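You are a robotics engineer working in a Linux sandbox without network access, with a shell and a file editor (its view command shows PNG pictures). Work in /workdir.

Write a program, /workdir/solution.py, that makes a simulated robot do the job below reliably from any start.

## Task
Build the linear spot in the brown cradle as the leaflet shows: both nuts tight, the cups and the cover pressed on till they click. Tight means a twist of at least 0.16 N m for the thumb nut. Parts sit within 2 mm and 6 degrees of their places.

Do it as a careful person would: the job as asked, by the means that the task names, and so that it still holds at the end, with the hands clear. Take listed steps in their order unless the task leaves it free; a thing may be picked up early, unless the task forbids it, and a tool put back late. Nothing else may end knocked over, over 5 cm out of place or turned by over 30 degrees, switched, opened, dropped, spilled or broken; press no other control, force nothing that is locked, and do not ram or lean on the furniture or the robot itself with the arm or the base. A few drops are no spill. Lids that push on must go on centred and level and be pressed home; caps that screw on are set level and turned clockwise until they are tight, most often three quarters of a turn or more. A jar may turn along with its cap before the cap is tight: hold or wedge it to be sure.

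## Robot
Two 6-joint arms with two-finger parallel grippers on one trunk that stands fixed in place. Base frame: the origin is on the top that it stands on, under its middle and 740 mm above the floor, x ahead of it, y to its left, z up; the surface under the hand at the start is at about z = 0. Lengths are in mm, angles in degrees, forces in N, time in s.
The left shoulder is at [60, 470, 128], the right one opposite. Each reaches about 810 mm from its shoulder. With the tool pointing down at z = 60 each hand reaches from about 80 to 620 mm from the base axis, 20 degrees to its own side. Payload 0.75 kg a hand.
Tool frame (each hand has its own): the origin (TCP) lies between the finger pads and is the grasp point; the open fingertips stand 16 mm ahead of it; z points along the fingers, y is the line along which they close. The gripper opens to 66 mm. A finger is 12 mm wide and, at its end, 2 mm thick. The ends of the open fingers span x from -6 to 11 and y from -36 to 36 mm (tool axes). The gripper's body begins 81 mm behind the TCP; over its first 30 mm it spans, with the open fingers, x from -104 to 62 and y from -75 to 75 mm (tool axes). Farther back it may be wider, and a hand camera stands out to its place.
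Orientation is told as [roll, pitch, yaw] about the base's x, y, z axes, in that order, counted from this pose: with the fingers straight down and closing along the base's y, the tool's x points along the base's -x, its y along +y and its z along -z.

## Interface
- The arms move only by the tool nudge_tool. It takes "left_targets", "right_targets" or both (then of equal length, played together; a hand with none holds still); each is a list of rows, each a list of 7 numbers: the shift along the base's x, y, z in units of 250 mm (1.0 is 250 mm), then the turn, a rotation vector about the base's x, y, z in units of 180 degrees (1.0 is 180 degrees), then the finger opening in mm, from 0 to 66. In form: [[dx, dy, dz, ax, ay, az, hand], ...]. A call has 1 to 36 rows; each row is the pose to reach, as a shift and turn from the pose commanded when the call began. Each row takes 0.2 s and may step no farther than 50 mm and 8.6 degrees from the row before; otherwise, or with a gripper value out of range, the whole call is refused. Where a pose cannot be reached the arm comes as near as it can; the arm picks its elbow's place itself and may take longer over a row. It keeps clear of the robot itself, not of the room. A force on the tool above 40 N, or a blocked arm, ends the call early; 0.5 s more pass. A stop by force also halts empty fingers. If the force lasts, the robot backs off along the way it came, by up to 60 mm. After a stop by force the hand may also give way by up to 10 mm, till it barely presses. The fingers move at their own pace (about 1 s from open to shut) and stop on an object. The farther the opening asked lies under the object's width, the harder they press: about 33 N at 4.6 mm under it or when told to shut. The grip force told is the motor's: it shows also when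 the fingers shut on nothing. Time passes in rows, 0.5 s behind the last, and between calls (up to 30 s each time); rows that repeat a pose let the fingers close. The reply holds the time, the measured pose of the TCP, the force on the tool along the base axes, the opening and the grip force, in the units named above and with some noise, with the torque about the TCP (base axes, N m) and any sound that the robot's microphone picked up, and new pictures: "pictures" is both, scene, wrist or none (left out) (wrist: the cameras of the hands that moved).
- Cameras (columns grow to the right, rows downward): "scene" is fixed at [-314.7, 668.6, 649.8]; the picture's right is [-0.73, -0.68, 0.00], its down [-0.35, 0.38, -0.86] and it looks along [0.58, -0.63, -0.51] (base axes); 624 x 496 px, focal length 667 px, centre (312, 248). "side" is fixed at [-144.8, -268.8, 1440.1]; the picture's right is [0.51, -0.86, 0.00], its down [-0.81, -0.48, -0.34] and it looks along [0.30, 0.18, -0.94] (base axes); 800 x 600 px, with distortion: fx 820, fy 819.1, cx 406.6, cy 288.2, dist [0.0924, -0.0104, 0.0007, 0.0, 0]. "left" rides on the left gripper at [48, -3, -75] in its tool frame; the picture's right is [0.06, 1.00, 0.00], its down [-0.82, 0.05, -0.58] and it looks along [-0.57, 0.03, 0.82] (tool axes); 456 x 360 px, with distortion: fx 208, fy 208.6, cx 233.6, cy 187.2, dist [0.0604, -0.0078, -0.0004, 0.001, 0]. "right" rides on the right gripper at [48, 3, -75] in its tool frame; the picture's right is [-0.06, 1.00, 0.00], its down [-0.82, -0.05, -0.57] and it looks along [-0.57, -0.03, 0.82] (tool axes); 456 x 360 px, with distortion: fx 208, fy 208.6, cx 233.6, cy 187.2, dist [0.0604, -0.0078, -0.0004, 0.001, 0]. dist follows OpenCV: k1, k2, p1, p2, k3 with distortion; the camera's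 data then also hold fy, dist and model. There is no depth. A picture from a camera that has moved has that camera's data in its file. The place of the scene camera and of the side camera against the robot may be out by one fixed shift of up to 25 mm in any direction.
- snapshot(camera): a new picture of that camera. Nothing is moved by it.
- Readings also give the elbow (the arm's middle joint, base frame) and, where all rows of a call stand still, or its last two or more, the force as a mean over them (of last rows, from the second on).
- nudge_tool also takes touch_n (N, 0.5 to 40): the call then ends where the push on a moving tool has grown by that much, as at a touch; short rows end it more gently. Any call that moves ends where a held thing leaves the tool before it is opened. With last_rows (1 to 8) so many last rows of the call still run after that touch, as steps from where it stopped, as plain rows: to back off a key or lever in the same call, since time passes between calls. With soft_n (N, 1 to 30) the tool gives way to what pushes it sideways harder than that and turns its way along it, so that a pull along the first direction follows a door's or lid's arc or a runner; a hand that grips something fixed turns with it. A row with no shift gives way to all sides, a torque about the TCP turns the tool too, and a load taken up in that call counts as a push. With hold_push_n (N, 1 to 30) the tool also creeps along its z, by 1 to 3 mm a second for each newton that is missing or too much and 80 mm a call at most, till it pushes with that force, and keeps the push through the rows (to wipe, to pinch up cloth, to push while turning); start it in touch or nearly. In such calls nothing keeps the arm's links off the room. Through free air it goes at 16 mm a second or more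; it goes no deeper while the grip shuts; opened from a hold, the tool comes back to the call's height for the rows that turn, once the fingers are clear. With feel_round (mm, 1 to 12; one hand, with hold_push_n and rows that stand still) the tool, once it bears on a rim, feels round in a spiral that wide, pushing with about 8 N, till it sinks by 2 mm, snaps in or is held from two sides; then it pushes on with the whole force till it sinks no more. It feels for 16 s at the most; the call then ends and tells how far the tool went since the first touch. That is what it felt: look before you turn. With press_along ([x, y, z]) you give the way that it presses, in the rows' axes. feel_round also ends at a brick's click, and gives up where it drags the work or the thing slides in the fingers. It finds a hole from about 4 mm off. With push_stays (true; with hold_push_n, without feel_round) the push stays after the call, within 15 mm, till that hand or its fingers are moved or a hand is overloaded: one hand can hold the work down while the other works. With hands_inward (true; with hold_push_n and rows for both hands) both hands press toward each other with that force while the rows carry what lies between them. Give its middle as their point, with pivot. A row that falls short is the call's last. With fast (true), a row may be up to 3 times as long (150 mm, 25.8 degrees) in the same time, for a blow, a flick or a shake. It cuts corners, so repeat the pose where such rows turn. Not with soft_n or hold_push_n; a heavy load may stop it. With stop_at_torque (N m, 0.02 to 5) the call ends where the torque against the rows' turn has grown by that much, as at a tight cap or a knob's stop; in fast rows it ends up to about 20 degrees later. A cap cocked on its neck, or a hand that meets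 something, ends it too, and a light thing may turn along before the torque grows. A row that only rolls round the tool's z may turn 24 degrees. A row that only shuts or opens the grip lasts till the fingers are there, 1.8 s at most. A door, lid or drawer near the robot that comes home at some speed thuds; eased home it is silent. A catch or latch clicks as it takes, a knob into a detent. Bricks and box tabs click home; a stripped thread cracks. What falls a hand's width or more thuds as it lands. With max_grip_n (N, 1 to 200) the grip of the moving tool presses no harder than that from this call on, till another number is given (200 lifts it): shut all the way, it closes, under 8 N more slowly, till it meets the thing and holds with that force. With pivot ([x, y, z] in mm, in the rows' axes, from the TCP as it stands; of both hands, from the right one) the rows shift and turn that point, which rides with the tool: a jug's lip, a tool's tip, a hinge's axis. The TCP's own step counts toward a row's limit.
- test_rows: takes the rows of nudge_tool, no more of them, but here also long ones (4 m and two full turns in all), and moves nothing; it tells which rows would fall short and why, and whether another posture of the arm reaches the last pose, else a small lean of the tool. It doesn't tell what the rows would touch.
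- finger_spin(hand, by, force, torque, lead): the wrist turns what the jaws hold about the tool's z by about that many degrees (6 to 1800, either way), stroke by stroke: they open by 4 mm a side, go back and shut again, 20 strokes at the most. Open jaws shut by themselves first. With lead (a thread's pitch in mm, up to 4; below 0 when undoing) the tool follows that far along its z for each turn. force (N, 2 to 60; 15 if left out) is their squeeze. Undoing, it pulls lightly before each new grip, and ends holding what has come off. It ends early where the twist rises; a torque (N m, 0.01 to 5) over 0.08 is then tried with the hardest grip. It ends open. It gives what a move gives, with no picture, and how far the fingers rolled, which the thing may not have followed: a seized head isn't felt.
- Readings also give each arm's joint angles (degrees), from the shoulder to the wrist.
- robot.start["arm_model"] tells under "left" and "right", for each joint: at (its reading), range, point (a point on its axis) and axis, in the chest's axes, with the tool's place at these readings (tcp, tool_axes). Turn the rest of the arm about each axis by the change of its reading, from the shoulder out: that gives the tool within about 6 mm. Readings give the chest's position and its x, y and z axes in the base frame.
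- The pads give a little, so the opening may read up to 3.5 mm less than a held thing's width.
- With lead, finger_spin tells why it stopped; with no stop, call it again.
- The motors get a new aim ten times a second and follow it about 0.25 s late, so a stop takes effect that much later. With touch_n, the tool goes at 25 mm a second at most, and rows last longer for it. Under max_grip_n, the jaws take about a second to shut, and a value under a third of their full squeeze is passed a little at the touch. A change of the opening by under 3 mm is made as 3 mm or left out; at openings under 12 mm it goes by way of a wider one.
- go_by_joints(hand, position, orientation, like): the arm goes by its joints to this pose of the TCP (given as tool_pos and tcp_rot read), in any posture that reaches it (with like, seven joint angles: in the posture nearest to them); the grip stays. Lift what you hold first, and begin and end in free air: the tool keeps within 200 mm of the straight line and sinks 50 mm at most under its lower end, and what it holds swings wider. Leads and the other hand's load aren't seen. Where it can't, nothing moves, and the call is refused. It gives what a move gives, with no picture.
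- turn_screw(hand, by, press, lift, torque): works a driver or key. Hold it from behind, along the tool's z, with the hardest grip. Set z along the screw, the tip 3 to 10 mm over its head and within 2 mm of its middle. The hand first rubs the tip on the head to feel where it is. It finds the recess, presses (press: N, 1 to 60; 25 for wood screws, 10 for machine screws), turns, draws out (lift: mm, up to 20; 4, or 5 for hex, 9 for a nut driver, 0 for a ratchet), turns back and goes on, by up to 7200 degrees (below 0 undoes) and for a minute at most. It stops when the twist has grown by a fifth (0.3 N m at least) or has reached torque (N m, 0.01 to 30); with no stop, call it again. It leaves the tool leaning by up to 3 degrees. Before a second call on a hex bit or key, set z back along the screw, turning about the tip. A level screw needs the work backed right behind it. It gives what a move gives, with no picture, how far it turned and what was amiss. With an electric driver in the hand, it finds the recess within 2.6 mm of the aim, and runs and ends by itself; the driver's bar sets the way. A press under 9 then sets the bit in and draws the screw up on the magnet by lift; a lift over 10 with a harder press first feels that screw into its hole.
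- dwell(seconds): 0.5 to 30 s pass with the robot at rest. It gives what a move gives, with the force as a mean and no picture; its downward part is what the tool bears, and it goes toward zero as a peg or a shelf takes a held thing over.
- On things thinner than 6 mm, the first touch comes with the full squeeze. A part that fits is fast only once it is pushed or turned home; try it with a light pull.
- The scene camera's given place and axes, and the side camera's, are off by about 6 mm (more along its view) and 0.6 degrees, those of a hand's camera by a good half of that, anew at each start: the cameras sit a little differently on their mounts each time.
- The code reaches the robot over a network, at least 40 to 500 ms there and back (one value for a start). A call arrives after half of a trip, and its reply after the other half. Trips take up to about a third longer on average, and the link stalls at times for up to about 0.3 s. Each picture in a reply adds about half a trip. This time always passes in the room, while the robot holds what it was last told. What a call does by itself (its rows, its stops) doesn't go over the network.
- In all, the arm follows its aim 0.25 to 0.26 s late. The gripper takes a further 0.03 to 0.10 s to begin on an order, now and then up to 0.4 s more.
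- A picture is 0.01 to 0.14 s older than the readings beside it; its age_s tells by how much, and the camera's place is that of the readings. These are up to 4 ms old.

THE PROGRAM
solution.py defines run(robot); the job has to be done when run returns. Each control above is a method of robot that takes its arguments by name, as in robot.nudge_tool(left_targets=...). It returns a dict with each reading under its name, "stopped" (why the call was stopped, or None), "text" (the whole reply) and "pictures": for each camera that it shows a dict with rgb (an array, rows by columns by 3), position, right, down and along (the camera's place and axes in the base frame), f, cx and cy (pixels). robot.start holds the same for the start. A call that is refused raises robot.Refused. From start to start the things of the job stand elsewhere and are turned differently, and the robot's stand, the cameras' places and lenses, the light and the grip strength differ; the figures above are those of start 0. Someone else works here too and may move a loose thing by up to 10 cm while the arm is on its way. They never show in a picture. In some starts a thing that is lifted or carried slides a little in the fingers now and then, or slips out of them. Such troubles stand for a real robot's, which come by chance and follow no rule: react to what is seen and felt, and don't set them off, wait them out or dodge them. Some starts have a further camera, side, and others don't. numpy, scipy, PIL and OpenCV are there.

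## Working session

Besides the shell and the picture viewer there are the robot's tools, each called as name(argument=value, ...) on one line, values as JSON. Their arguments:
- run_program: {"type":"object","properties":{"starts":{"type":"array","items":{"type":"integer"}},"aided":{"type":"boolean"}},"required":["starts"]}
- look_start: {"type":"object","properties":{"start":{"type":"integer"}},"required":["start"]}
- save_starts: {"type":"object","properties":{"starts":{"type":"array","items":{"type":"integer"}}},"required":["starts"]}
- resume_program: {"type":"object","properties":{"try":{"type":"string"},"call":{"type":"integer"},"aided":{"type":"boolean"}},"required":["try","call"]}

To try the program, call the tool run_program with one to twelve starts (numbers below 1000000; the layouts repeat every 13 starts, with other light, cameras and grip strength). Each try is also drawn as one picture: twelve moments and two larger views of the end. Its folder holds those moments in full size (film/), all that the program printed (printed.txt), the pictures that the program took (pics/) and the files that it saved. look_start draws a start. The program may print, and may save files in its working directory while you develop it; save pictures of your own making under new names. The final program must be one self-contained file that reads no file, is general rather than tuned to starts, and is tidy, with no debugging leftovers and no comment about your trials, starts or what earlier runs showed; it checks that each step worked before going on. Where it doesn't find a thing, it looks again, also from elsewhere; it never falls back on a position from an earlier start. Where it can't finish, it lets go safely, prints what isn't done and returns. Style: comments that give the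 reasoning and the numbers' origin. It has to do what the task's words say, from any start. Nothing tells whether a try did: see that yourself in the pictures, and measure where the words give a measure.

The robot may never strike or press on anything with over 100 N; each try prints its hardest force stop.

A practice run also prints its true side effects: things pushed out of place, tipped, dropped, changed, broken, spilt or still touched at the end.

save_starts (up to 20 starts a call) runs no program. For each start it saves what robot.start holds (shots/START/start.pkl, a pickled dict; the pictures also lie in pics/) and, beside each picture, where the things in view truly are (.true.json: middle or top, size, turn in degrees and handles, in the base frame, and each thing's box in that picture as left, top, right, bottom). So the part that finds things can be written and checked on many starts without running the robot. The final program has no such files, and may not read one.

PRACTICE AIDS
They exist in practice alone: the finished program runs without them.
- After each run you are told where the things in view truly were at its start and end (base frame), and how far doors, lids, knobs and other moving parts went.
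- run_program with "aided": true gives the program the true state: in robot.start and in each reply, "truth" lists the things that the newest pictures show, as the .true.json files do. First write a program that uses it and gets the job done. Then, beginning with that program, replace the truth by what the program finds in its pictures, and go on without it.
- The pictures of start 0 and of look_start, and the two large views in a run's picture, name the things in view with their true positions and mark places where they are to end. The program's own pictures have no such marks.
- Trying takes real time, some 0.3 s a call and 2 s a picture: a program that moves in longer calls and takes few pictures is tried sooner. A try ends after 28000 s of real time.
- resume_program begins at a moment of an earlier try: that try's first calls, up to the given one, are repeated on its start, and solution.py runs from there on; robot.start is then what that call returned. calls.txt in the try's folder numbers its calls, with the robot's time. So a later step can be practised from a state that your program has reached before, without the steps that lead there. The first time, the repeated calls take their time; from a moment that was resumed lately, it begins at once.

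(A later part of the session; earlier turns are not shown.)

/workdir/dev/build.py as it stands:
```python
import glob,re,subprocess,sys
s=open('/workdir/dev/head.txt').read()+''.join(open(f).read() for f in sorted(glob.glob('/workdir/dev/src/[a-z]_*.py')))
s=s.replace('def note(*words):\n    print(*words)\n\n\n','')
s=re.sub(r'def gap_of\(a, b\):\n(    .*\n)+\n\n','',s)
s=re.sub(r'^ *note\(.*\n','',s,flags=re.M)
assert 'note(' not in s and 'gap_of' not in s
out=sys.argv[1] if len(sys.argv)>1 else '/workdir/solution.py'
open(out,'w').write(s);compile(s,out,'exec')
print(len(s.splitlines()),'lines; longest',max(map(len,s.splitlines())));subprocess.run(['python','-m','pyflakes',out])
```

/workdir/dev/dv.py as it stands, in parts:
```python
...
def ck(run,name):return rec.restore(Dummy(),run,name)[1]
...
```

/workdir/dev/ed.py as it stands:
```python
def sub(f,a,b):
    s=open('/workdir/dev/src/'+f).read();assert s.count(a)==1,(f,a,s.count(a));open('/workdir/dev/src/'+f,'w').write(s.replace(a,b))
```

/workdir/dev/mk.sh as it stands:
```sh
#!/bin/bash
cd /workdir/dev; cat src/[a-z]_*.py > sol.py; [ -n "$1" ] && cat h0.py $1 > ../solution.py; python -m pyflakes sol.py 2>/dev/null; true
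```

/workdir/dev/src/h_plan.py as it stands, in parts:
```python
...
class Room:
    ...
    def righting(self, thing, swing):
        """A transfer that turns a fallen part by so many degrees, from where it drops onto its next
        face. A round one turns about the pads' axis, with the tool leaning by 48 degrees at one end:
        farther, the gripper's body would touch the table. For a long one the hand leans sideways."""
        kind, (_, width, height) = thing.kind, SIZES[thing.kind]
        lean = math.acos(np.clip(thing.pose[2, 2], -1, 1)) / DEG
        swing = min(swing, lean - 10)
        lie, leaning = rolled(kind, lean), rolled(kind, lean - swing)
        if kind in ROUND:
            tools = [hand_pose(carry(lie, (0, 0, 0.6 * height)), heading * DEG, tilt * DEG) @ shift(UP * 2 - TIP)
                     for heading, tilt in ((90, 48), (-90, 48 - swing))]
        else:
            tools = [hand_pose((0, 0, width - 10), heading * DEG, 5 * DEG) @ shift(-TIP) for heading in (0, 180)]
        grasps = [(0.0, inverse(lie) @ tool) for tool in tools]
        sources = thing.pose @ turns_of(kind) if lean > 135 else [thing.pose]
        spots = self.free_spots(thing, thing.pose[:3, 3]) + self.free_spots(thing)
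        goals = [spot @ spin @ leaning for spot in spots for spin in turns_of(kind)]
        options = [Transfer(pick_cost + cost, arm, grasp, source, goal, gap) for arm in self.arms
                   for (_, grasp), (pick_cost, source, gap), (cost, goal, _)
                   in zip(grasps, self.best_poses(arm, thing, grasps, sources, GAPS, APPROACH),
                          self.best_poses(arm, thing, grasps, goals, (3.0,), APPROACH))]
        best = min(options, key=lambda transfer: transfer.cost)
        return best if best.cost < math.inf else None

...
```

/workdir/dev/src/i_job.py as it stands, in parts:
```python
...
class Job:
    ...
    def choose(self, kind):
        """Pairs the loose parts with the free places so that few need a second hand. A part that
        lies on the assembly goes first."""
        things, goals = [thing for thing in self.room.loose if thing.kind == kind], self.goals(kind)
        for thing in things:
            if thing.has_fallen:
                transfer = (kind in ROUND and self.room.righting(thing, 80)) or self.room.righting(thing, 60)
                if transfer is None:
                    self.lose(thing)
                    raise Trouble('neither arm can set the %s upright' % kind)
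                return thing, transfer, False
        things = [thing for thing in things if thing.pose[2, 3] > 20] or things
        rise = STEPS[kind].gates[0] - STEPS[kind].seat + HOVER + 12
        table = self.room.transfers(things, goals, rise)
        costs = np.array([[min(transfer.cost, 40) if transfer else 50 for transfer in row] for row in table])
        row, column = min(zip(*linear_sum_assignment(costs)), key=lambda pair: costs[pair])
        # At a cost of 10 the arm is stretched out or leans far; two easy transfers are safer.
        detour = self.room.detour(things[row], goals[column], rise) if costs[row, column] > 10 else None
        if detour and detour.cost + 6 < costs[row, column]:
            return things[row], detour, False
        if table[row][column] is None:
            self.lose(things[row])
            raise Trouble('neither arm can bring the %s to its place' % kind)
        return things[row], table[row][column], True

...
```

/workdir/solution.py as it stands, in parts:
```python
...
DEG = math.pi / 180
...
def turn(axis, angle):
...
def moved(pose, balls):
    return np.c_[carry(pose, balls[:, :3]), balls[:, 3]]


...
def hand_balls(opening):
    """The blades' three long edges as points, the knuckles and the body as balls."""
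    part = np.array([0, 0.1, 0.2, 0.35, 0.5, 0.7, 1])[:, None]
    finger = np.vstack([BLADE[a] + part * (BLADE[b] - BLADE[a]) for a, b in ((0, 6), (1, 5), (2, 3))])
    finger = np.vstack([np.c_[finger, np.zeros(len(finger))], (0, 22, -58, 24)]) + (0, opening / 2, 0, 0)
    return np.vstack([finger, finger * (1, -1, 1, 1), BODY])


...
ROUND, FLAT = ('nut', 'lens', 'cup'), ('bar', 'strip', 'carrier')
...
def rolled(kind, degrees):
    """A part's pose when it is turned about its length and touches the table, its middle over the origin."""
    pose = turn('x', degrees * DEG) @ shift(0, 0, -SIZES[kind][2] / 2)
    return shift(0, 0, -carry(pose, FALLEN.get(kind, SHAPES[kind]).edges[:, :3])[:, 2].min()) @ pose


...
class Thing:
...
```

```bash
cd /workdir/dev; cp -r src old/src_ctx15a; cat > /tmp/e.py <<'EOF'
from ed import sub
sub('h_plan.py', '''        face. A round one turns about the pads' axis, with the tool leaning by 48 degrees at one end:
        farther, the gripper's body would touch the table. For a long one the hand leans sideways."""''',
'''        face. A round one turns about the pads' axis, with the tool leaning by -32 to 48 degrees:
        farther, the gripper's body would touch the table. For a long one the hand leans sideways."""''')
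sub('h_plan.py', '''                     for heading, tilt in ((90, 48), (-90, 48 - swing))]''',
'''                     for lead in np.arange(48, swing - 33, -10) for heading, tilt in ((90, lead), (-90, lead - swing))]''')
sub('i_job.py', '''                transfer = (kind in ROUND and self.room.righting(thing, 80)) or self.room.righting(thing, 60)
''', '''                swings = (80, 60, 40) if kind in ROUND else (60,)
                transfer = next(filter(None, (self.room.righting(thing, swing) for swing in swings)), None)
''')
EOF
PYTHONPATH=.:$PYTHONPATH python /tmp/e.py; ./mk.sh
cat > t67.py <<'EOF'
from dv import *
import time
job=ck('067_start94','1143');room=job.room
def mk(p,ax,kind='lens'):
    lean=math.acos(ax[2])/DEG;r=rolled(kind,lean);a0=math.atan2(r[1,2],r[0,2])
    P=turn('z',math.atan2(ax[1],ax[0])-a0)@r;P[:3,3]=p;return Thing(kind,P)
room.loose=[t for t in room.loose if t.kind!='lens']
for th in(mk((116.8,127.9,10.4),(-.84,-.54,0)),mk((242,63,5.9),(-.44,.74,.51)),mk((217,-8,15),(0.001,0,-.9999))):
  room.loose.append(th)
  t=time.time()
  thing,tr,direct=job.choose('lens')
  tp=tr.source@tr.grasp;tg=tr.goal@tr.grasp
  print(round(time.time()-t,1),'s',tr.arm.side,round(tr.cost,1),'lean',round(math.acos(th.pose[2,2])/DEG),'->',round(math.acos(tr.goal[2,2])/DEG),'at',np.round(tr.goal[:3,3]),'tool x.z pick/put',round(math.asin(tp[2,0])/DEG),round(math.asin(tg[2,0])/DEG),
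     'lowest ball',[round((moved(T,hand_balls(30))[:,2]-hand_balls(30)[:,3]).min(),1) for T in (tp,tg)])
  room.loose.remove(th)
EOF
PYTHONPATH=.:$PYTHONPATH python t67.py; python build.py; cd ..; python -m pyflakes solution.py; python -c "import ast;ast.parse(open('solution.py').read())"; grep -n "note(\|gap_of\|open(\|pickle" solution.py; awk 'length>120' solution.py | wc -l; diff dev/old/tidy_064.py solution.py | grep -c '^[<>]'
```

```text
4.0 s left 0.1 lean 90 -> 50 at [246.   4.   5.] tool x.z pick/put 2 -38 lowest ball [8.3, 5.7]
1.8 s left 0.0 lean 59 -> 10 at [234.  60.   1.] tool x.z pick/put -18 31 lowest ball [6.8, 5.9]
0.5 s right 0.2 lean 179 -> 99 at [239.  69.  12.] tool x.z pick/put 32 -48 lowest ball [2.0, 5.7]
2252 lines; longest 120
0
79
python3.13: No module named pyflakes
python3.13: No module named pyflakes
```

```bash
cd /workdir; cp solution.py dev/old/tidy_068.py; cp -r dev/src dev/old/src_ctx15b
python - <<'EOF'
import symtable,builtins,importlib.util,re
src=open('solution.py').read()
spec=importlib.util.spec_from_file_location('s','solution.py');m=importlib.util.module_from_spec(spec);spec.loader.exec_module(m)
def walk(t):
    for s in t.get_symbols():
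        if s.is_global() and s.is_referenced() and not hasattr(m,s.get_name()) and not hasattr(builtins,s.get_name()): print('undefined',s.get_name(),t.get_name())
    for c in t.get_children(): walk(c)
walk(symtable.symtable(src,'s','exec'))
attrs=set(re.findall(r'self\.(\w+)\(',src));defs=set(re.findall(r'def (\w+)',src));print('unknown methods',attrs-defs)
print('unused',[d for d in defs if len(re.findall(r'\b'+d+r'\b',src))<2])
EOF
rm -rf __pycache__; diff dev/old/tidy_064.py solution.py | grep '^[<>]' | head -90
```

```text
undefined x top
undefined y top
undefined z top
unknown methods set()
unused []
<         face. A round one turns about the pads' axis, with the tool leaning by 48 degrees at one end:
>         face. A round one turns about the pads' axis, with the tool leaning by -32 to 48 degrees:
<                      for heading, tilt in ((90, 48), (-90, 48 - swing))]
>                      for lead in np.arange(48, swing - 33, -10) for heading, tilt in ((90, lead), (-90, lead - swing))]
>         self.suspects = []              # lenses whose cells have looked empty
>         self.count_lenses([picture])
>         if self.suspects:
>             raise Trouble('a lens has left its cell')
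>             if thing.kind == 'cup':
>                 self.count_lenses(pictures)
>     # ---- A jolt can throw lenses out of their cells till the cups are pressed on ----
>     def cup_over(self, lens):
>         return next((thing for thing in self.room.things()
>                      if thing.kind == 'cup' and math.dist(thing.pose[:2, 3], lens.pose[:2, 3]) < 12), None)
> 
>     def open_lenses(self):
>         built = self.room.built
>         return [thing for thing in built if thing.kind == 'lens' and self.cup_over(thing) not in built]
> 
>     def is_gone(self, lens, picture):
>         """A lens is half as bright again as the table, an empty cell darker than the table. The points
>         lie in the cell's mouth, or on the lens's top, which a cup shows up to 36 degrees off its axis."""
>         cup, eye = self.cup_over(lens), picture.pose[:3, 3]
>         points = carry(lens.pose, [(x, y, 15 if cup else 6) for x in (0, -3, 3) for y in (0, -3, 3)])
>         pixels = picture.project(carry(inverse(picture.pose), points))
>         beside = gather([thing for thing in self.room.things(lens) if thing.kind in ROUND and thing is not cup])
>         shown = picture.shows(pixels).all() and not beside.hides(points, eye, 1.5).any()
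>         steep = cup is None or unit(eye - points[0])[2] > math.cos(36 * DEG)
>         return shown and steep and np.median(picture.sample(pixels[None])[..., 1]) < 0.95 * picture.arm.table_colour[1]
> 
>     def count_lenses(self, pictures):
>         self.suspects += [lens for lens in self.open_lenses() for picture in pictures if self.is_gone(lens, picture)]
> 
>     def clear_away(self, thing):
>         """Takes a part off the assembly and sets it on the table."""
>         options = self.room.transfers([thing], self.room.free_spots(thing), APPROACH, False)[0]
>         if not any(options):
>             raise Trouble('neither arm can take the %s off' % thing.kind)
>         if thing in self.room.set_on:
>             self.loosen(thing)
>         transfer = min(filter(None, options), key=lambda transfer: transfer.cost)
>         self.take(thing, transfer)
>         self.set_down(transfer.arm, transfer.goal)
> 
>     def review(self, lens):
>         """A near look at a bare cell. Its lens may be seated, gone, or lie on it any way up."""
>         mouth = shift(carry(lens.pose, (0, 0, 6)))
>         pictures = self.look_round(mouth[:3, 3] + 7 * UP, 140, 0.8)
>         doubt, known = spread((2, 2, 0.4), (1, 1, 10)), self.room.solids(lens)
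>         seated = likeliest(pictures, 'lens', [lens.pose], doubt, known)
>         strayed = likeliest(pictures, 'lens', mouth @ lies_of('lens'), doubt, known)
>         if any(self.is_gone(lens, picture) for picture in pictures):
>             self.room.built.remove(lens)
>         elif strayed.score > max(0.62, seated.score + 0.05):
>             self.room.built.remove(lens)
>             self.room.loose.append(strayed)
> 
>     def review_lenses(self):
>         """Bares the doubtful cells and looks at all bare ones, since the same jolt has hit them."""
>         for lens in self.open_lenses():
>             cup = self.cup_over(lens)
>             if cup in self.room.loose or (cup and lens in self.suspects):
>                 self.clear_away(cup)
>         for lens in self.open_lenses():
>             if self.cup_over(lens) is None:
>                 self.review(lens)
>         self.suspects = []
> 
<                 transfer = (kind in ROUND and self.room.righting(thing, 80)) or self.room.righting(thing, 60)
>                 swings = (80, 60, 40) if kind in ROUND else (60,)
>                 transfer = next(filter(None, (self.room.righting(thing, swing) for swing in swings)), None)
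<         if self.goals(kind):
>         if self.suspects:
>             self.review_lenses()
>         elif self.goals(kind):
<             self.fasten(self.room.set_on[0])
>             self.fasten(next(thing for thing in self.room.set_on if thing.kind == kind))
>             if kind == 'cup' and not self.is_done('lens'):
>                 self.finish('lens')
```

run_program(starts=[102,103,104,105,106,107,108,109,110,111])

```text
start 102: the program ran to its end; ended at 3206 s after 1222 calls; force stops 0; side effects: none; picture: runs/068_start102/film.png
truly, at the start (base frame, mm): heat sink middle [248.0, 353.0, 27.0], turned -89.0 degrees; copper bar middle [306.0, 279.0, 16.0], turned -87.0 degrees; led strip middle [363.0, 306.0, 15.0], turned -89.0 degrees; lens carrier middle [469.0, 347.0, 4.0], turned -70.0 degrees; spring clip middle [229.0, -171.0, 8.0], turned 73.0 degrees; spring clip middle [202.0, -378.0, 8.0], turned 130.0 degrees; cell lens middle [309.0, -306.0, 8.0], turned 13.0 degrees; cell lens middle [155.0, -25.0, 8.0], turned -129.0 degrees; cell lens middle [429.0, -41.0, 8.0], turned 122.0 degrees; cell lens middle [170.0, -313.0, 8.0], turned -175.0 degrees; cell lens middle [248.0, -42.0, 8.0], turned 64.0 degrees; thumb nut middle [152.0, 334.0, 7.0], turned 154.0 degrees; thumb nut middle [428.0, 144.0, 7.0], turned 61.0 degrees; glare cup middle [401.0, 61.0, 10.0], turned 179.0 degrees; glare cup middle [161.0, -102.0, 10.0], turned 178.0 degrees; glare cup middle [273.0, -251.0, 10.0], turned -12.0 degrees
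truly, at the end (base frame, mm): heat sink middle [330.0, -10.0, 37.0], turned -90.0 degrees; copper bar middle [331.0, -10.0, 42.0], turned -90.0 degrees; led strip middle [331.0, -10.0, 45.0], turned -90.0 degrees; lens carrier middle [331.0, -10.0, 50.0], turned -90.0 degrees; spring clip middle [330.0, -150.0, 33.0], turned -91.0 degrees; spring clip middle [331.0, 131.0, 33.0], turned 91.0 degrees; cell lens middle [331.0, -42.0, 55.0], turned -25.0 degrees; cell lens middle [330.0, 54.0, 55.0], turned -96.0 degrees; cell lens middle [331.0, -10.0, 55.0], turned 144.0 degrees; cell lens middle [331.0, -74.0, 55.0], turned 134.0 degrees; cell lens middle [331.0, 22.0, 55.0], turned 81.0 degrees; thumb nut middle [330.0, -108.0, 61.0], turned -13.0 degrees; thumb nut middle [330.0, 88.0, 61.0], turned 59.0 degrees; glare cup middle [331.0, 54.0, 64.0], turned 100.0 degrees; glare cup middle [331.0, -10.0, 64.0], turned -137.0 degrees; glare cup middle [331.0, 22.0, 64.0], turned 66.0 degrees
The spot is built.

start 103: the program ran to its end; ended at 1677 s after 736 calls; force stops 0; side effects: none; picture: runs/068_start103/film.png
truly, at the start (base frame, mm): heat sink middle [215.0, 444.0, 27.0], turned 71.0 degrees; copper bar middle [334.0, 358.0, 16.0], turned -95.0 degrees; led strip middle [407.0, 367.0, 15.0], turned -86.0 degrees; lens carrier middle [573.0, 397.0, 4.0], turned 178.0 degrees; spring clip middle [197.0, -359.0, 8.0], turned 12.0 degrees; spring clip middle [279.0, -480.0, 8.0], turned 129.0 degrees; cell lens middle [211.0, 188.0, 8.0], turned -48.0 degrees; cell lens middle [518.0, 80.0, 8.0], turned -157.0 degrees; cell lens middle [446.0, -41.0, 8.0], turned 111.0 degrees; cell lens middle [159.0, 96.0, 8.0],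 turned 125.0 degrees; cell lens middle [263.0, -2.0, 8.0], turned -92.0 degrees; thumb nut middle [326.0, -254.0, 7.0], turned 56.0 degrees; thumb nut middle [446.0, 141.0, 7.0], turned 119.0 degrees; glare cup middle [338.0, -310.0, 10.0], turned 16.0 degrees; glare cup middle [447.0, 44.0, 10.0], turned -126.0 degrees; glare cup middle [275.0, -85.0, 10.0], turned 83.0 degrees
truly, at the end (base frame, mm): heat sink middle [380.0, 40.0, 37.0], turned 90.0 degrees; copper bar middle [381.0, 39.0, 42.0], turned -90.0 degrees; led strip middle [381.0, 37.0, 65.0], turned -90.0 degrees; lens carrier middle [573.0, 397.0, 4.0], turned 178.0 degrees; spring clip middle [197.0, -359.0, 8.0], turned 12.0 degrees; spring clip middle [279.0, -480.0, 8.0], turned 129.0 degrees; cell lens middle [211.0, 188.0, 8.0], turned -48.0 degrees; cell lens middle [159.0, 96.0, 8.0], turned 125.0 degrees; cell lens middle [263.0, -2.0, 8.0], turned -92.0 degrees; thumb nut middle [326.0, -254.0, 7.0], turned 56.0 degrees; thumb nut middle [446.0, 141.0, 7.0], turned 119.0 degrees; glare cup middle [338.0, -310.0, 10.0], turned 16.0 degrees; glare cup middle [447.0, 44.0, 10.0], turned -126.0 degrees; glare cup middle [275.0, -85.0, 10.0], turned 83.0 degrees; glare cup middle [223.0, -216.0, 10.0], turned 118.0 degrees; glare cup middle [567.0, -305.0, 10.0], turned -97.0 degrees
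Trying the strip again: stopped in row 6 (left hand): the held thing left the tool; the commanded pose is now the measured one.
Trying the strip again: neither arm can bring the strip to its place.
Trying the strip again: no strip is to be seen.
Trying the strip again: no strip is to be seen.
Trying the strip again: neither arm can bring the strip to its place.
Trying the strip again: no strip is to be seen.
Trying the strip again: no strip is to be seen.
Trying the strip again: neither arm can bring the strip to its place.
Trying the strip again: no strip is to be seen.
Trying the strip again: no strip is to be seen.
Stopped: the strip could not be fitted (no strip is to be seen). Not done: strip, carrier, nut, lens, cup, clip, cover.

start 104: the program ran to its end; ended at 2881 s after 1203 calls; force stops 0; side effects: none; picture: runs/068_start104/film.png
truly, at the start (base frame, mm): heat sink middle [77.0, 219.0, 27.0], turned 77.0 degrees; copper bar middle [220.0, 327.0, 2.0], turned -98.0 degrees; led strip middle [362.0, 295.0, 15.0], turned -90.0 degrees; lens carrier middle [450.0, 237.0, 4.0], turned 155.0 degrees; spring clip middle [563.0, -363.0, 8.0], turned 99.0 degrees; spring clip middle [292.0, -386.0, 8.0], turned -79.0 degrees; cell lens middle [113.0, -3.0, 8.0], turned -161.0 degrees; cell lens middle [50.0, -170.0, 8.0], turned -163.0 degrees; cell lens middle [256.0, -12.0, 8.0], turned -151.0 degrees; cell lens middle [467.0, -465.0, 8.0], turned 14.0 degrees; cell lens middle [462.0, 24.0, 8.0], turned -163.0 degrees; thumb nut middle [268.0, 160.0, 7.0], turned 98.0 degrees; thumb nut middle [434.0, 72.0, 7.0], turned 114.0 degrees; glare cup middle [491.0, -43.0, 10.0], turned -69.0 degrees; glare cup middle [385.0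, -164.0, 10.0], turned -94.0 degrees; glare cup middle [219.0, -342.0, 10.0], turned 174.0 degrees
truly, at the end (base frame, mm): heat sink middle [330.0, -10.0, 37.0], turned 90.0 degrees; copper bar middle [331.0, -10.0, 42.0], turned -90.0 degrees; led strip middle [331.0, -10.0, 45.0], turned -90.0 degrees; lens carrier middle [331.0, -10.0, 50.0], turned 90.0 degrees; spring clip middle [330.0, -151.0, 33.0], turned -90.0 degrees; cell lens middle [331.0, 22.0, 55.0], turned -107.0 degrees; cell lens middle [331.0, -42.0, 55.0], turned 171.0 degrees; cell lens middle [331.0, 54.0, 55.0], turned 59.0 degrees; cell lens middle [331.0, -10.0, 55.0], turned 127.0 degrees; thumb nut middle [330.0, 88.0, 61.0], turned -14.0 degrees; thumb nut middle [330.0, -108.0, 61.0], turned -82.0 degrees; glare cup middle [331.0, 54.0, 64.0], turned -37.0 degrees; glare cup middle [331.0, -10.0, 64.0], turned 6.0 degrees; glare cup middle [331.0, -74.0, 64.0], turned -69.0 degrees; glare cup middle [331.0, -42.0, 64.0], turned -68.0 degrees; glare cup middle [331.0, 22.0, 64.0], turned -1.0 degrees
The spot is built.

start 105: the program ran to its end; ended at 3205 s after 1314 calls; force stops 0; side effects: none; picture: runs/068_start105/film.png
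truly, at the start (base frame, mm): heat sink middle [288.0, 321.0, 27.0], turned -94.0 degrees; copper bar middle [361.0, 331.0, 16.0], turned -90.0 degrees; led strip middle [425.0, 351.0, 15.0], turned -84.0 degrees; lens carrier middle [607.0, 379.0, 4.0], turned -32.0 degrees; spring clip middle [425.0, -201.0, 8.0], turned -13.0 degrees; spring clip middle [320.0, -368.0, 8.0], turned 84.0 degrees; cell lens middle [233.0, 182.0, 8.0], turned 94.0 degrees; cell lens middle [507.0, -7.0, 8.0], turned -1.0 degrees; cell lens middle [146.0, 149.0, 8.0], turned -138.0 degrees; cell lens middle [283.0, -288.0, 8.0], turned 68.0 degrees; cell lens middle [214.0, -199.0, 8.0], turned -176.0 degrees; thumb nut middle [434.0, 199.0, 7.0], turned 26.0 degrees; thumb nut middle [526.0, 261.0, 7.0], turned -23.0 degrees; glare cup middle [180.0, -369.0, 10.0], turned -158.0 degrees; glare cup middle [284.0, -12.0, 10.0], turned 89.0 degrees; glare cup middle [272.0, -171.0, 10.0], turned -103.0 degrees
truly, at the end (base frame, mm): heat sink middle [380.0, 40.0, 37.0], turned -90.0 degrees; copper bar middle [381.0, 40.0, 42.0], turned -90.0 degrees; led strip middle [381.0, 40.0, 45.0], turned -90.0 degrees; lens carrier middle [381.0, 40.0, 50.0], turned -90.0 degrees; spring clip middle [380.0, -101.0, 33.0], turned -90.0 degrees; spring clip middle [381.0, 181.0, 33.0], turned 91.0 degrees; cell lens middle [381.0, 103.0, 55.0], turned -21.0 degrees; cell lens middle [381.0, 40.0, 55.0], turned 38.0 degrees; cell lens middle [381.0, 72.0, 55.0], turned -122.0 degrees; cell lens middle [381.0, -25.0, 55.0], turned -8.0 degrees; cell lens middle [381.0, 8.0, 55.0], turned -145.0 degrees; thumb nut middle [381.0, 138.0, 61.0], turned -141.0 degrees; thumb nut middle [380.0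, -58.0, 61.0], turned -75.0 degrees; glare cup middle [381.0, -24.0, 64.0], turned 106.0 degrees; glare cup middle [381.0, 104.0, 64.0], turned 76.0 degrees; glare cup middle [381.0, 8.0, 64.0], turned -79.0 degrees
Trying the lens again: the lens is not where it was.
Trying the clip again: the clip is not where it was.
The spot is built.

start 106: the program ran to its end; ended at 3420 s after 1335 calls; force stops 0; side effects: none; picture: runs/068_start106/film.png
truly, at the start (base frame, mm): heat sink middle [194.0, 326.0, 27.0], turned 81.0 degrees; copper bar middle [355.0, 270.0, 16.0], turned -86.0 degrees; led strip middle [529.0, 175.0, 1.0], turned -92.0 degrees; lens carrier middle [258.0, 0.0, 4.0], turned -65.0 degrees; spring clip middle [378.0, -574.0, 8.0], turned -58.0 degrees; spring clip middle [634.0, -286.0, 8.0], turned -109.0 degrees; cell lens middle [239.0, -336.0, 8.0], turned 153.0 degrees; cell lens middle [468.0, -94.0, 8.0], turned 17.0 degrees; cell lens middle [191.0, -363.0, 8.0], turned 123.0 degrees; cell lens middle [384.0, -417.0, 8.0], turned 13.0 degrees; thumb nut middle [109.0, 21.0, 7.0], turned -9.0 degrees; thumb nut middle [362.0, -231.0, 7.0], turned -157.0 degrees; glare cup middle [321.0, -492.0, 10.0], turned 60.0 degrees; glare cup middle [224.0, -151.0, 10.0], turned -17.0 degrees; glare cup middle [349.0, -315.0, 10.0], turned 75.0 degrees; glare cup middle [244.0, -384.0, 10.0], turned 9.0 degrees
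truly, at the end (base frame, mm): heat sink middle [380.0, -60.0, 37.0], turned -90.0 degrees; copper bar middle [380.0, -60.0, 42.0], turned -90.0 degrees; led strip middle [381.0, -60.0, 45.0], turned -90.0 degrees; lens carrier middle [380.0, -60.0, 50.0], turned -90.0 degrees; spring clip middle [380.0, 81.0, 33.0], turned 90.0 degrees; spring clip middle [380.0, -201.0, 33.0], turned -91.0 degrees; cell lens middle [380.0, -92.0, 55.0], turned 131.0 degrees; cell lens middle [380.0, -60.0, 55.0], turned 0.0 degrees; cell lens middle [380.0, -124.0, 55.0], turned 48.0 degrees; thumb nut middle [380.0, 38.0, 61.0], turned -55.0 degrees; thumb nut middle [380.0, -158.0, 61.0], turned -158.0 degrees; glare cup middle [380.0, -92.0, 64.0], turned 110.0 degrees; glare cup middle [380.0, -28.0, 64.0], turned 59.0 degrees; glare cup middle [380.0, -124.0, 64.0], turned 105.0 degrees; glare cup middle [380.0, 4.0, 64.0], turned 102.0 degrees; glare cup middle [380.0, -60.0, 64.0], turned 42.0 degrees
Trying the carrier again: stopped in row 7 (right hand): the held thing left the tool; the commanded pose is now the measured one.
Trying the lens again: the lens is not where it was.
Trying the clip again: the clip does not go on.
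The spot is built.

start 107: the program ran to its end; ended at 2842 s after 1174 calls; force stops 0; side effects: none; picture: runs/068_start107/film.png
truly, at the start (base frame, mm): heat sink middle [218.0, 367.0, 27.0], turned -95.0 degrees; copper bar middle [357.0, 332.0, 16.0], turned -86.0 degrees; led strip middle [412.0, 345.0, 15.0], turned -90.0 degrees; lens carrier middle [462.0, 312.0, 4.0], turned 90.0 degrees; spring clip middle [429.0, -149.0, 8.0], turned 57.0 degrees; spring clip middle [189.0, -88.0, 8.0], turned -75.0 degrees; cell lens middle [344.0, -166.0, 8.0], turned 20.0 degrees; cell lens middle [287.0, 179.0, 8.0], turned -98.0 degrees; cell lens middle [364.0, -313.0, 8.0], turned 115.0 degrees; cell lens middle [440.0, -15.0, 8.0], turned 75.0 degrees; cell lens middle [384.0, -506.0, 8.0], turned 85.0 degrees; thumb nut middle [250.0, -2.0, 7.0], turned -138.0 degrees; thumb nut middle [135.0, 50.0, 7.0], turned -103.0 degrees; glare cup middle [209.0, -345.0, 10.0], turned 40.0 degrees; glare cup middle [288.0, -431.0, 10.0], turned 121.0 degrees; glare cup middle [443.0, -427.0, 10.0], turned 26.0 degrees
truly, at the end (base frame, mm): heat sink middle [380.0, 40.0, 37.0], turned 90.0 degrees; copper bar middle [381.0, 40.0, 42.0], turned -90.0 degrees; led strip middle [380.0, 40.0, 45.0], turned -90.0 degrees; lens carrier middle [381.0, 40.0, 50.0], turned 90.0 degrees; spring clip middle [380.0, -101.0, 33.0], turned -90.0 degrees; spring clip middle [381.0, 181.0, 33.0], turned 90.0 degrees; cell lens middle [381.0, -24.0, 55.0], turned -152.0 degrees; cell lens middle [381.0, 104.0, 55.0], turned 137.0 degrees; cell lens middle [381.0, 72.0, 55.0], turned 128.0 degrees; cell lens middle [381.0, 8.0, 55.0], turned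 131.0 degrees; cell lens middle [381.0, 40.0, 55.0], turned 172.0 degrees; thumb nut middle [380.0, -58.0, 61.0], turned -119.0 degrees; thumb nut middle [380.0, 138.0, 61.0], turned -35.0 degrees; glare cup middle [381.0, -24.0, 64.0], turned 114.0 degrees; glare cup middle [381.0, 72.0, 64.0], turned 153.0 degrees; glare cup middle [381.0, 40.0, 64.0], turned 80.0 degrees
The spot is built.

start 108: the program ran to its end; ended at 3080 s after 1279 calls; force stops 0; side effects: none; picture: runs/068_start108/film.png
truly, at the start (base frame, mm): heat sink middle [226.0, 335.0, 27.0], turned -105.0 degrees; copper bar middle [321.0, 235.0, 16.0], turned -90.0 degrees; led strip middle [401.0, 264.0, 15.0], turned -91.0 degrees; lens carrier middle [500.0, 313.0, 4.0], turned -102.0 degrees; spring clip middle [253.0, -377.0, 8.0], turned -1.0 degrees; spring clip middle [464.0, -104.0, 8.0], turned 70.0 degrees; cell lens middle [302.0, -10.0, 8.0], turned 168.0 degrees; cell lens middle [198.0, -172.0, 8.0], turned 90.0 degrees; cell lens middle [437.0, -248.0, 8.0], turned 100.0 degrees; cell lens middle [63.0, -138.0, 8.0], turned 113.0 degrees; cell lens middle [232.0, -558.0, 8.0], turned -134.0 degrees; thumb nut middle [421.0, 97.0, 7.0], turned -96.0 degrees; thumb nut middle [173.0, 66.0, 7.0], turned 63.0 degrees; glare cup middle [248.0, -15.0, 10.0], turned 3.0 degrees; glare cup middle [308.0, -152.0, 10.0], turned 172.0 degrees; glare cup middle [324.0, -280.0, 10.0], turned -151.0 degrees
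truly, at the end (base frame, mm): heat sink middle [380.0, -60.0, 37.0], turned -90.0 degrees; copper bar middle [381.0, -59.0, 42.0], turned -90.0 degrees; led strip middle [381.0, -60.0, 45.0], turned -90.0 degrees; lens carrier middle [380.0, -60.0, 50.0], turned -90.0 degrees; spring clip middle [380.0, -200.0, 33.0], turned -91.0 degrees; spring clip middle [381.0, 81.0, 33.0], turned 90.0 degrees; cell lens middle [380.0, 4.0, 55.0], turned 145.0 degrees; cell lens middle [380.0, -92.0, 55.0], turned 37.0 degrees; cell lens middle [380.0, -60.0, 55.0], turned -134.0 degrees; cell lens middle [380.0, -124.0, 55.0], turned 172.0 degrees; thumb nut middle [380.0, 38.0, 61.0], turned -50.0 degrees; thumb nut middle [380.0, -158.0, 61.0], turned 60.0 degrees; glare cup middle [381.0, 4.0, 64.0], turned -42.0 degrees; glare cup middle [380.0, -60.0, 64.0], turned -116.0 degrees; glare cup middle [380.0, -92.0, 64.0], turned -70.0 degrees; glare cup middle [380.0, -124.0, 64.0], turned -68.0 degrees
Trying the cover again: stopped in row 5 (right hand): the held thing left the tool; the commanded pose is now the measured one.
The spot is built.

start 109: the program ran to its end; ended at 3013 s after 1257 calls; force stops 0; side effects: none; picture: runs/068_start109/film.png
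truly, at the start (base frame, mm): heat sink middle [162.0, 276.0, 27.0], turned 46.0 degrees; copper bar middle [326.0, 271.0, 16.0], turned -100.0 degrees; led strip middle [412.0, 245.0, 15.0], turned -90.0 degrees; lens carrier middle [517.0, 329.0, 4.0], turned 54.0 degrees; spring clip middle [308.0, -382.0, 8.0], turned 87.0 degrees; spring clip middle [455.0, -307.0, 8.0], turned 124.0 degrees; cell lens middle [435.0, 85.0, 8.0], turned 49.0 degrees; cell lens middle [324.0, -452.0, 8.0], turned 79.0 degrees; cell lens middle [392.0, -304.0, 8.0], turned -52.0 degrees; thumb nut middle [314.0, -196.0, 7.0], turned -1.0 degrees; thumb nut middle [449.0, -79.0, 7.0], turned -86.0 degrees; glare cup middle [280.0, -145.0, 10.0], turned -150.0 degrees; glare cup middle [516.0, -110.0, 10.0], turned 127.0 degrees; glare cup middle [197.0, -412.0, 10.0], turned -90.0 degrees; glare cup middle [236.0, -273.0, 10.0], turned 84.0 degrees; glare cup middle [366.0, -564.0, 10.0], turned 91.0 degrees
truly, at the end (base frame, mm): heat sink middle [380.0, -60.0, 37.0], turned 90.0 degrees; copper bar middle [380.0, -59.0, 42.0], turned -90.0 degrees; led strip middle [380.0, -59.0, 45.0], turned -90.0 degrees; lens carrier middle [380.0, -59.0, 50.0], turned -90.0 degrees; spring clip middle [379.0, 81.0, 33.0], turned 90.0 degrees; spring clip middle [380.0, -200.0, 33.0], turned -90.0 degrees; cell lens middle [380.0, -91.0, 55.0], turned 16.0 degrees; cell lens middle [380.0, -124.0, 55.0], turned -97.0 degrees; thumb nut middle [380.0, -158.0, 61.0], turned 121.0 degrees; thumb nut middle [380.0, 38.0, 61.0], turned -3.0 degrees; glare cup middle [380.0, 5.0, 64.0], turned -114.0 degrees; glare cup middle [380.0, -27.0, 64.0], turned 153.0 degrees; glare cup middle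 [380.0, -123.0, 64.0], turned -49.0 degrees; glare cup middle [380.0, -59.0, 64.0], turned -102.0 degrees; spot cover middle [380.0, -60.0, 55.0], turned -90.0 degrees; label feeder middle [333.0, 860.0, 35.0], turned -90.0 degrees
The spot is built.

start 110: the program ran to its end; ended at 4223 s after 1780 calls; force stops 0; side effects: none; picture: runs/068_start110/film.png
truly, at the start (base frame, mm): heat sink middle [185.0, 286.0, 27.0], turned 28.0 degrees; copper bar middle [362.0, 266.0, 16.0], turned -90.0 degrees; led strip middle [412.0, 245.0, 15.0], turned -90.0 degrees; lens carrier middle [563.0, 217.0, 4.0], turned 175.0 degrees; spring clip middle [335.0, -291.0, 8.0], turned -10.0 degrees; spring clip middle [458.0, 30.0, 8.0], turned -165.0 degrees; cell lens middle [303.0, -48.0, 8.0], turned -82.0 degrees; cell lens middle [420.0, -508.0, 8.0], turned 16.0 degrees; cell lens middle [155.0, -266.0, 8.0], turned 22.0 degrees; thumb nut middle [234.0, -28.0, 7.0], turned -129.0 degrees; thumb nut middle [121.0, 60.0, 7.0], turned -126.0 degrees; glare cup middle [500.0, -91.0, 10.0], turned 76.0 degrees; glare cup middle [444.0, -192.0, 10.0], turned -118.0 degrees; glare cup middle [496.0, -262.0, 10.0], turned 5.0 degrees; glare cup middle [255.0, -177.0, 10.0], turned -66.0 degrees; glare cup middle [108.0, -140.0, 10.0], turned -11.0 degrees
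truly, at the end (base frame, mm): heat sink middle [379.0, -60.0, 37.0], turned -90.0 degrees; copper bar middle [379.0, -60.0, 42.0], turned -90.0 degrees; led strip middle [380.0, -61.0, 45.0], turned -90.0 degrees; lens carrier middle [380.0, -61.0, 50.0], turned 90.0 degrees; spring clip middle [335.0, -291.0, 8.0], turned -10.0 degrees; spring clip middle [458.0, 32.0, 8.0], turned -168.0 degrees; cell lens middle [380.0, 3.0, 55.0], turned -59.0 degrees; cell lens middle [380.0, -93.0, 55.0], turned -125.0 degrees; cell lens middle [380.0, -61.0, 55.0], turned -168.0 degrees; cell lens middle [379.0, -29.0, 59.0], turned -169.0 degrees; thumb nut middle [379.0, -158.0, 61.0], turned -70.0 degrees; thumb nut middle [380.0, 38.0, 61.0], turned -109.0 degrees; glare cup middle [381.0, -28.0, 69.0], turned 115.0 degrees; glare cup middle [380.0, -125.0, 64.0], turned -9.0 degrees; glare cup middle [380.0, -93.0, 64.0], turned 40.0 degrees; glare cup middle [380.0, 3.0, 64.0], turned 30.0 degrees
Trying the cup again: the cup is not seated.
Trying the cup again: the cup did not click.
Trying the cup again: the cup did not click.
Trying the cup again: the cup did not click.
Trying the cup again: the cup did not click.
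Trying the cup again: the cup did not click.
Trying the cup again: the cup did not click.
Trying the cup again: a lens has left its cell.
Trying the cup again: the cup has slipped.
Trying the cup again: the cup did not click.
Trying the cup again: the cup did not click.
Trying the cup again: the cup did not click.
Trying the cup again: the cup did not click.
Stopped: the cup could not be fitted (the cup did not click). Not done: cup, clip, cover.

start 111: the program ran to its end; ended at 2925 s after 1237 calls; force stops 0; side effects: none; picture: runs/068_start111/film.png
truly, at the start (base frame, mm): heat sink middle [243.0, 317.0, 27.0], turned 79.0 degrees; copper bar middle [335.0, 349.0, 16.0], turned -90.0 degrees; led strip middle [450.0, 363.0, 11.0], turned -76.0 degrees; lens carrier middle [544.0, 417.0, 4.0], turned 92.0 degrees; spring clip middle [211.0, -202.0, 8.0], turned 43.0 degrees; spring clip middle [286.0, -214.0, 8.0], turned -64.0 degrees; cell lens middle [279.0, 101.0, 8.0], turned 160.0 degrees; cell lens middle [214.0, -19.0, 8.0], turned 175.0 degrees; cell lens middle [303.0, -377.0, 8.0], turned 169.0 degrees; cell lens middle [141.0, -334.0, 8.0], turned -73.0 degrees; thumb nut middle [293.0, -74.0, 7.0], turned 117.0 degrees; thumb nut middle [225.0, -64.0, 7.0], turned -23.0 degrees; glare cup middle [141.0, 25.0, 10.0], turned 139.0 degrees; glare cup middle [500.0, -96.0, 10.0], turned 17.0 degrees; glare cup middle [512.0, 48.0, 10.0], turned -90.0 degrees; glare cup middle [285.0, -130.0, 10.0], turned -41.0 degrees
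truly, at the end (base frame, mm): heat sink middle [381.0, 40.0, 37.0], turned 90.0 degrees; copper bar middle [381.0, 41.0, 42.0], turned -90.0 degrees; led strip middle [380.0, 41.0, 45.0], turned -90.0 degrees; lens carrier middle [381.0, 41.0, 50.0], turned 90.0 degrees; spring clip middle [380.0, 181.0, 33.0], turned 90.0 degrees; spring clip middle [380.0, -100.0, 33.0], turned -90.0 degrees; cell lens middle [381.0, 73.0, 55.0], turned -5.0 degrees; cell lens middle [381.0, 105.0, 55.0], turned 33.0 degrees; cell lens middle [381.0, 41.0, 55.0], turned 144.0 degrees; cell lens middle [381.0, 9.0, 55.0], turned 74.0 degrees; cell lens middle [381.0, -23.0, 55.0], turned -163.0 degrees; thumb nut middle [380.0, -58.0, 61.0], turned -144.0 degrees; thumb nut middle [381.0, 138.0, 61.0], turned -7.0 degrees; glare cup middle [381.0, 73.0, 64.0], turned -166.0 degrees; glare cup middle [381.0, 9.0, 64.0], turned 101.0 degrees; glare cup middle [381.0, 105.0, 64.0], turned -137.0 degrees
Trying the lens again: the lens is not where it was.
The spot is built.
```

```bash
cd /workdir; cmp solution.py dev/old/tidy_068.py && echo same; ls runs/068_start103 runs/068_start103/film; cat dev/t63.py; head -5 runs/068_start103/calls.txt
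```

```text
same
runs/068_start103:
calls.txt
film
film.png
pics
printed.txt
solution.py

runs/068_start103/film:
00_0s.png
01_43s.png
02_102s.png
03_156s.png
04_249s.png
05_395s.png
06_546s.png
07_863s.png
08_1045s.png
09_1220s.png
10_1511s.png
11_1677s.png
import sys,glob,os,cv2,numpy as np,json
run,a,b=sys.argv[1],int(sys.argv[2]),int(sys.argv[3]);cols=int(sys.argv[4]) if len(sys.argv)>4 else 6
d=f'/workdir/runs/{run}';T={int(l.split()[0]):l.split()[1] for l in open(d+'/calls.txt')}
fs=sorted((int(os.path.basename(f).split('_')[0]),f) for f in glob.glob(d+'/pics/*.png'))
ims=[]
for n,f in fs:
    if a<=n<=b:
        p=json.load(open(f[:-3]+'json'));pos=np.array(p['position']);al=np.array(p['along']);hit=pos+al*(pos[2]-50)/max(.1,-al[2])
        if len(sys.argv)>5 and (abs(hit[0]-380)>70 or abs(hit[1]-40)>150):continue
        k=min(1.5,1824/cols/456);im=cv2.resize(cv2.imread(f),None,fx=k,fy=k,interpolation=cv2.INTER_AREA if k<1 else cv2.INTER_CUBIC)[::-1,::-1].copy();cv2.putText(im,'%d %s %s'%(n,f.split('_')[-1][0],T.get(n)),(3,14),0,.5,(0,255,255));ims.append(im)
while len(ims)%cols:ims.append(ims[0]*0)
cv2.imwrite('v/a.png',np.vstack([np.hstack(ims[i:i+cols]) for i in range(0,len(ims),cols)]));print(len(ims))
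1 1.8 s go_by_joints
2 3.6 s go_by_joints
3 6.6 s nudge_tool
4 7.4 s nudge_tool
5 10.0 s nudge_tool
```

View /workdir/runs/068_start103/film.png

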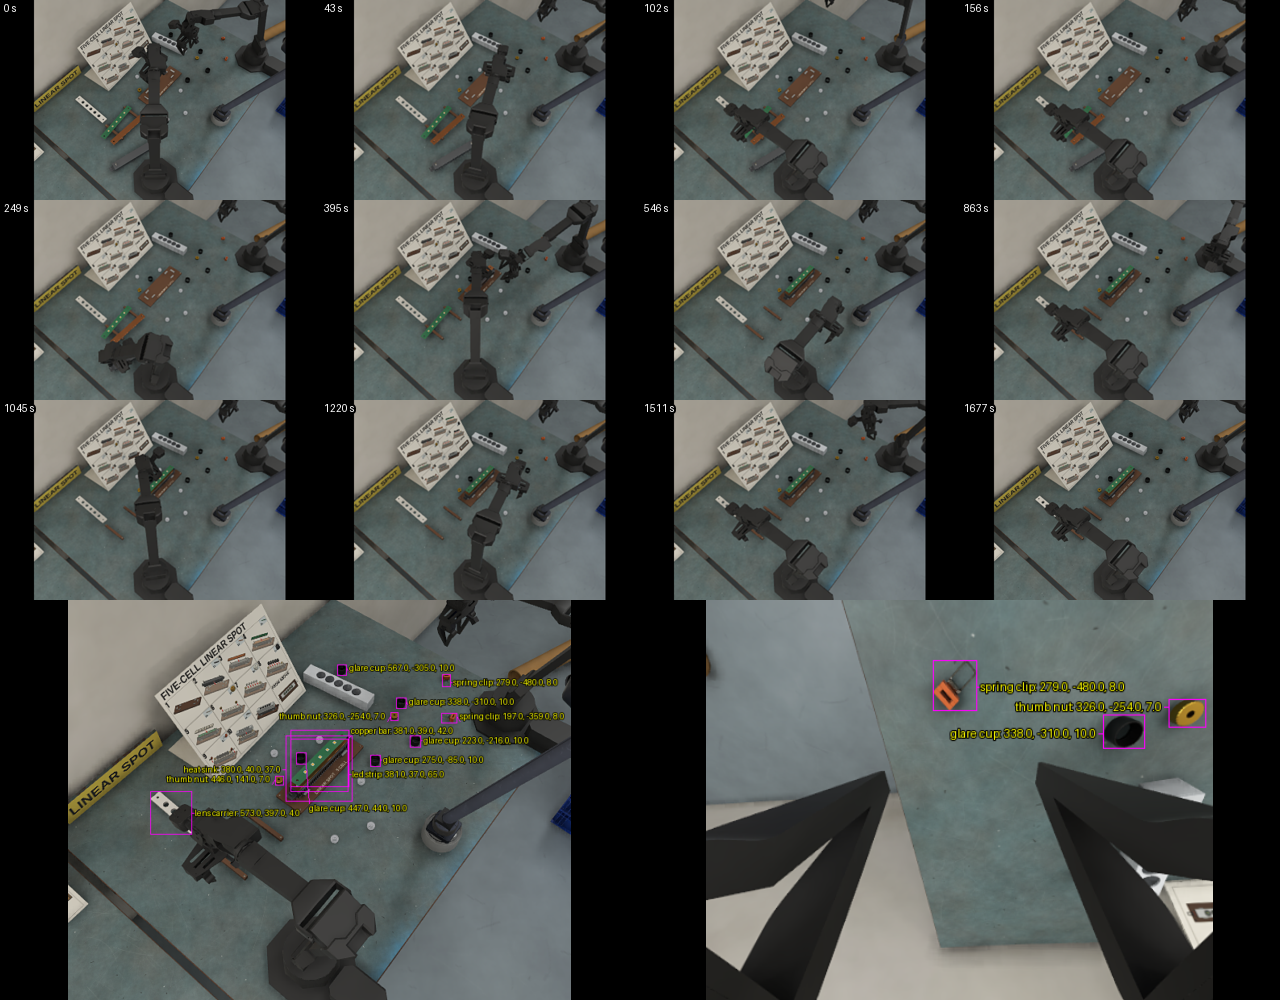

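View /workdir/runs/068_start110/film.png

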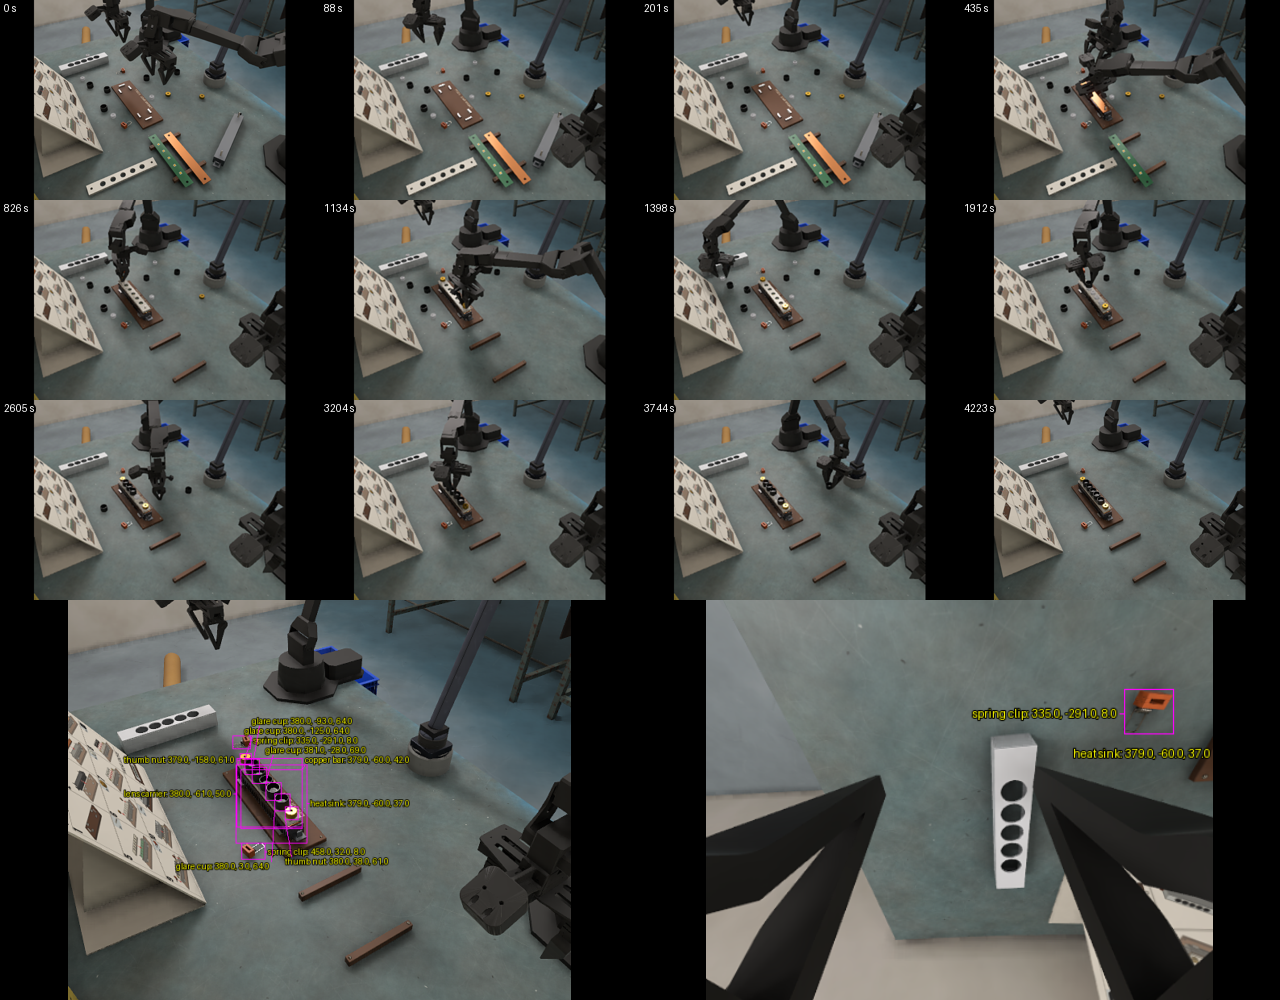

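```bash
cd /workdir; cmp solution.py runs/068_start102/solution.py && echo "solution.py is the tested file"
python - <<'EOF'
import cv2,glob,numpy as np
ims=[]
for s in (102,104,105,106,107,108,109,111):
    im=cv2.imread(f'runs/068_start{s}/film.png')[600:,60:580]
    last=cv2.imread(sorted(glob.glob(f'runs/068_start{s}/film/*.png'))[-1])
    last=cv2.resize(last,(624,480),interpolation=cv2.INTER_AREA)[40:420,70:550]
    cv2.putText(last,str(s),(5,22),0,.8,(0,255,255),2);ims.append(last)
cv2.imwrite('dev/v/ends068.png',np.vstack([np.hstack(ims[:4]),np.hstack(ims[4:])]))
EOF
```

```text
solution.py is the tested file
```

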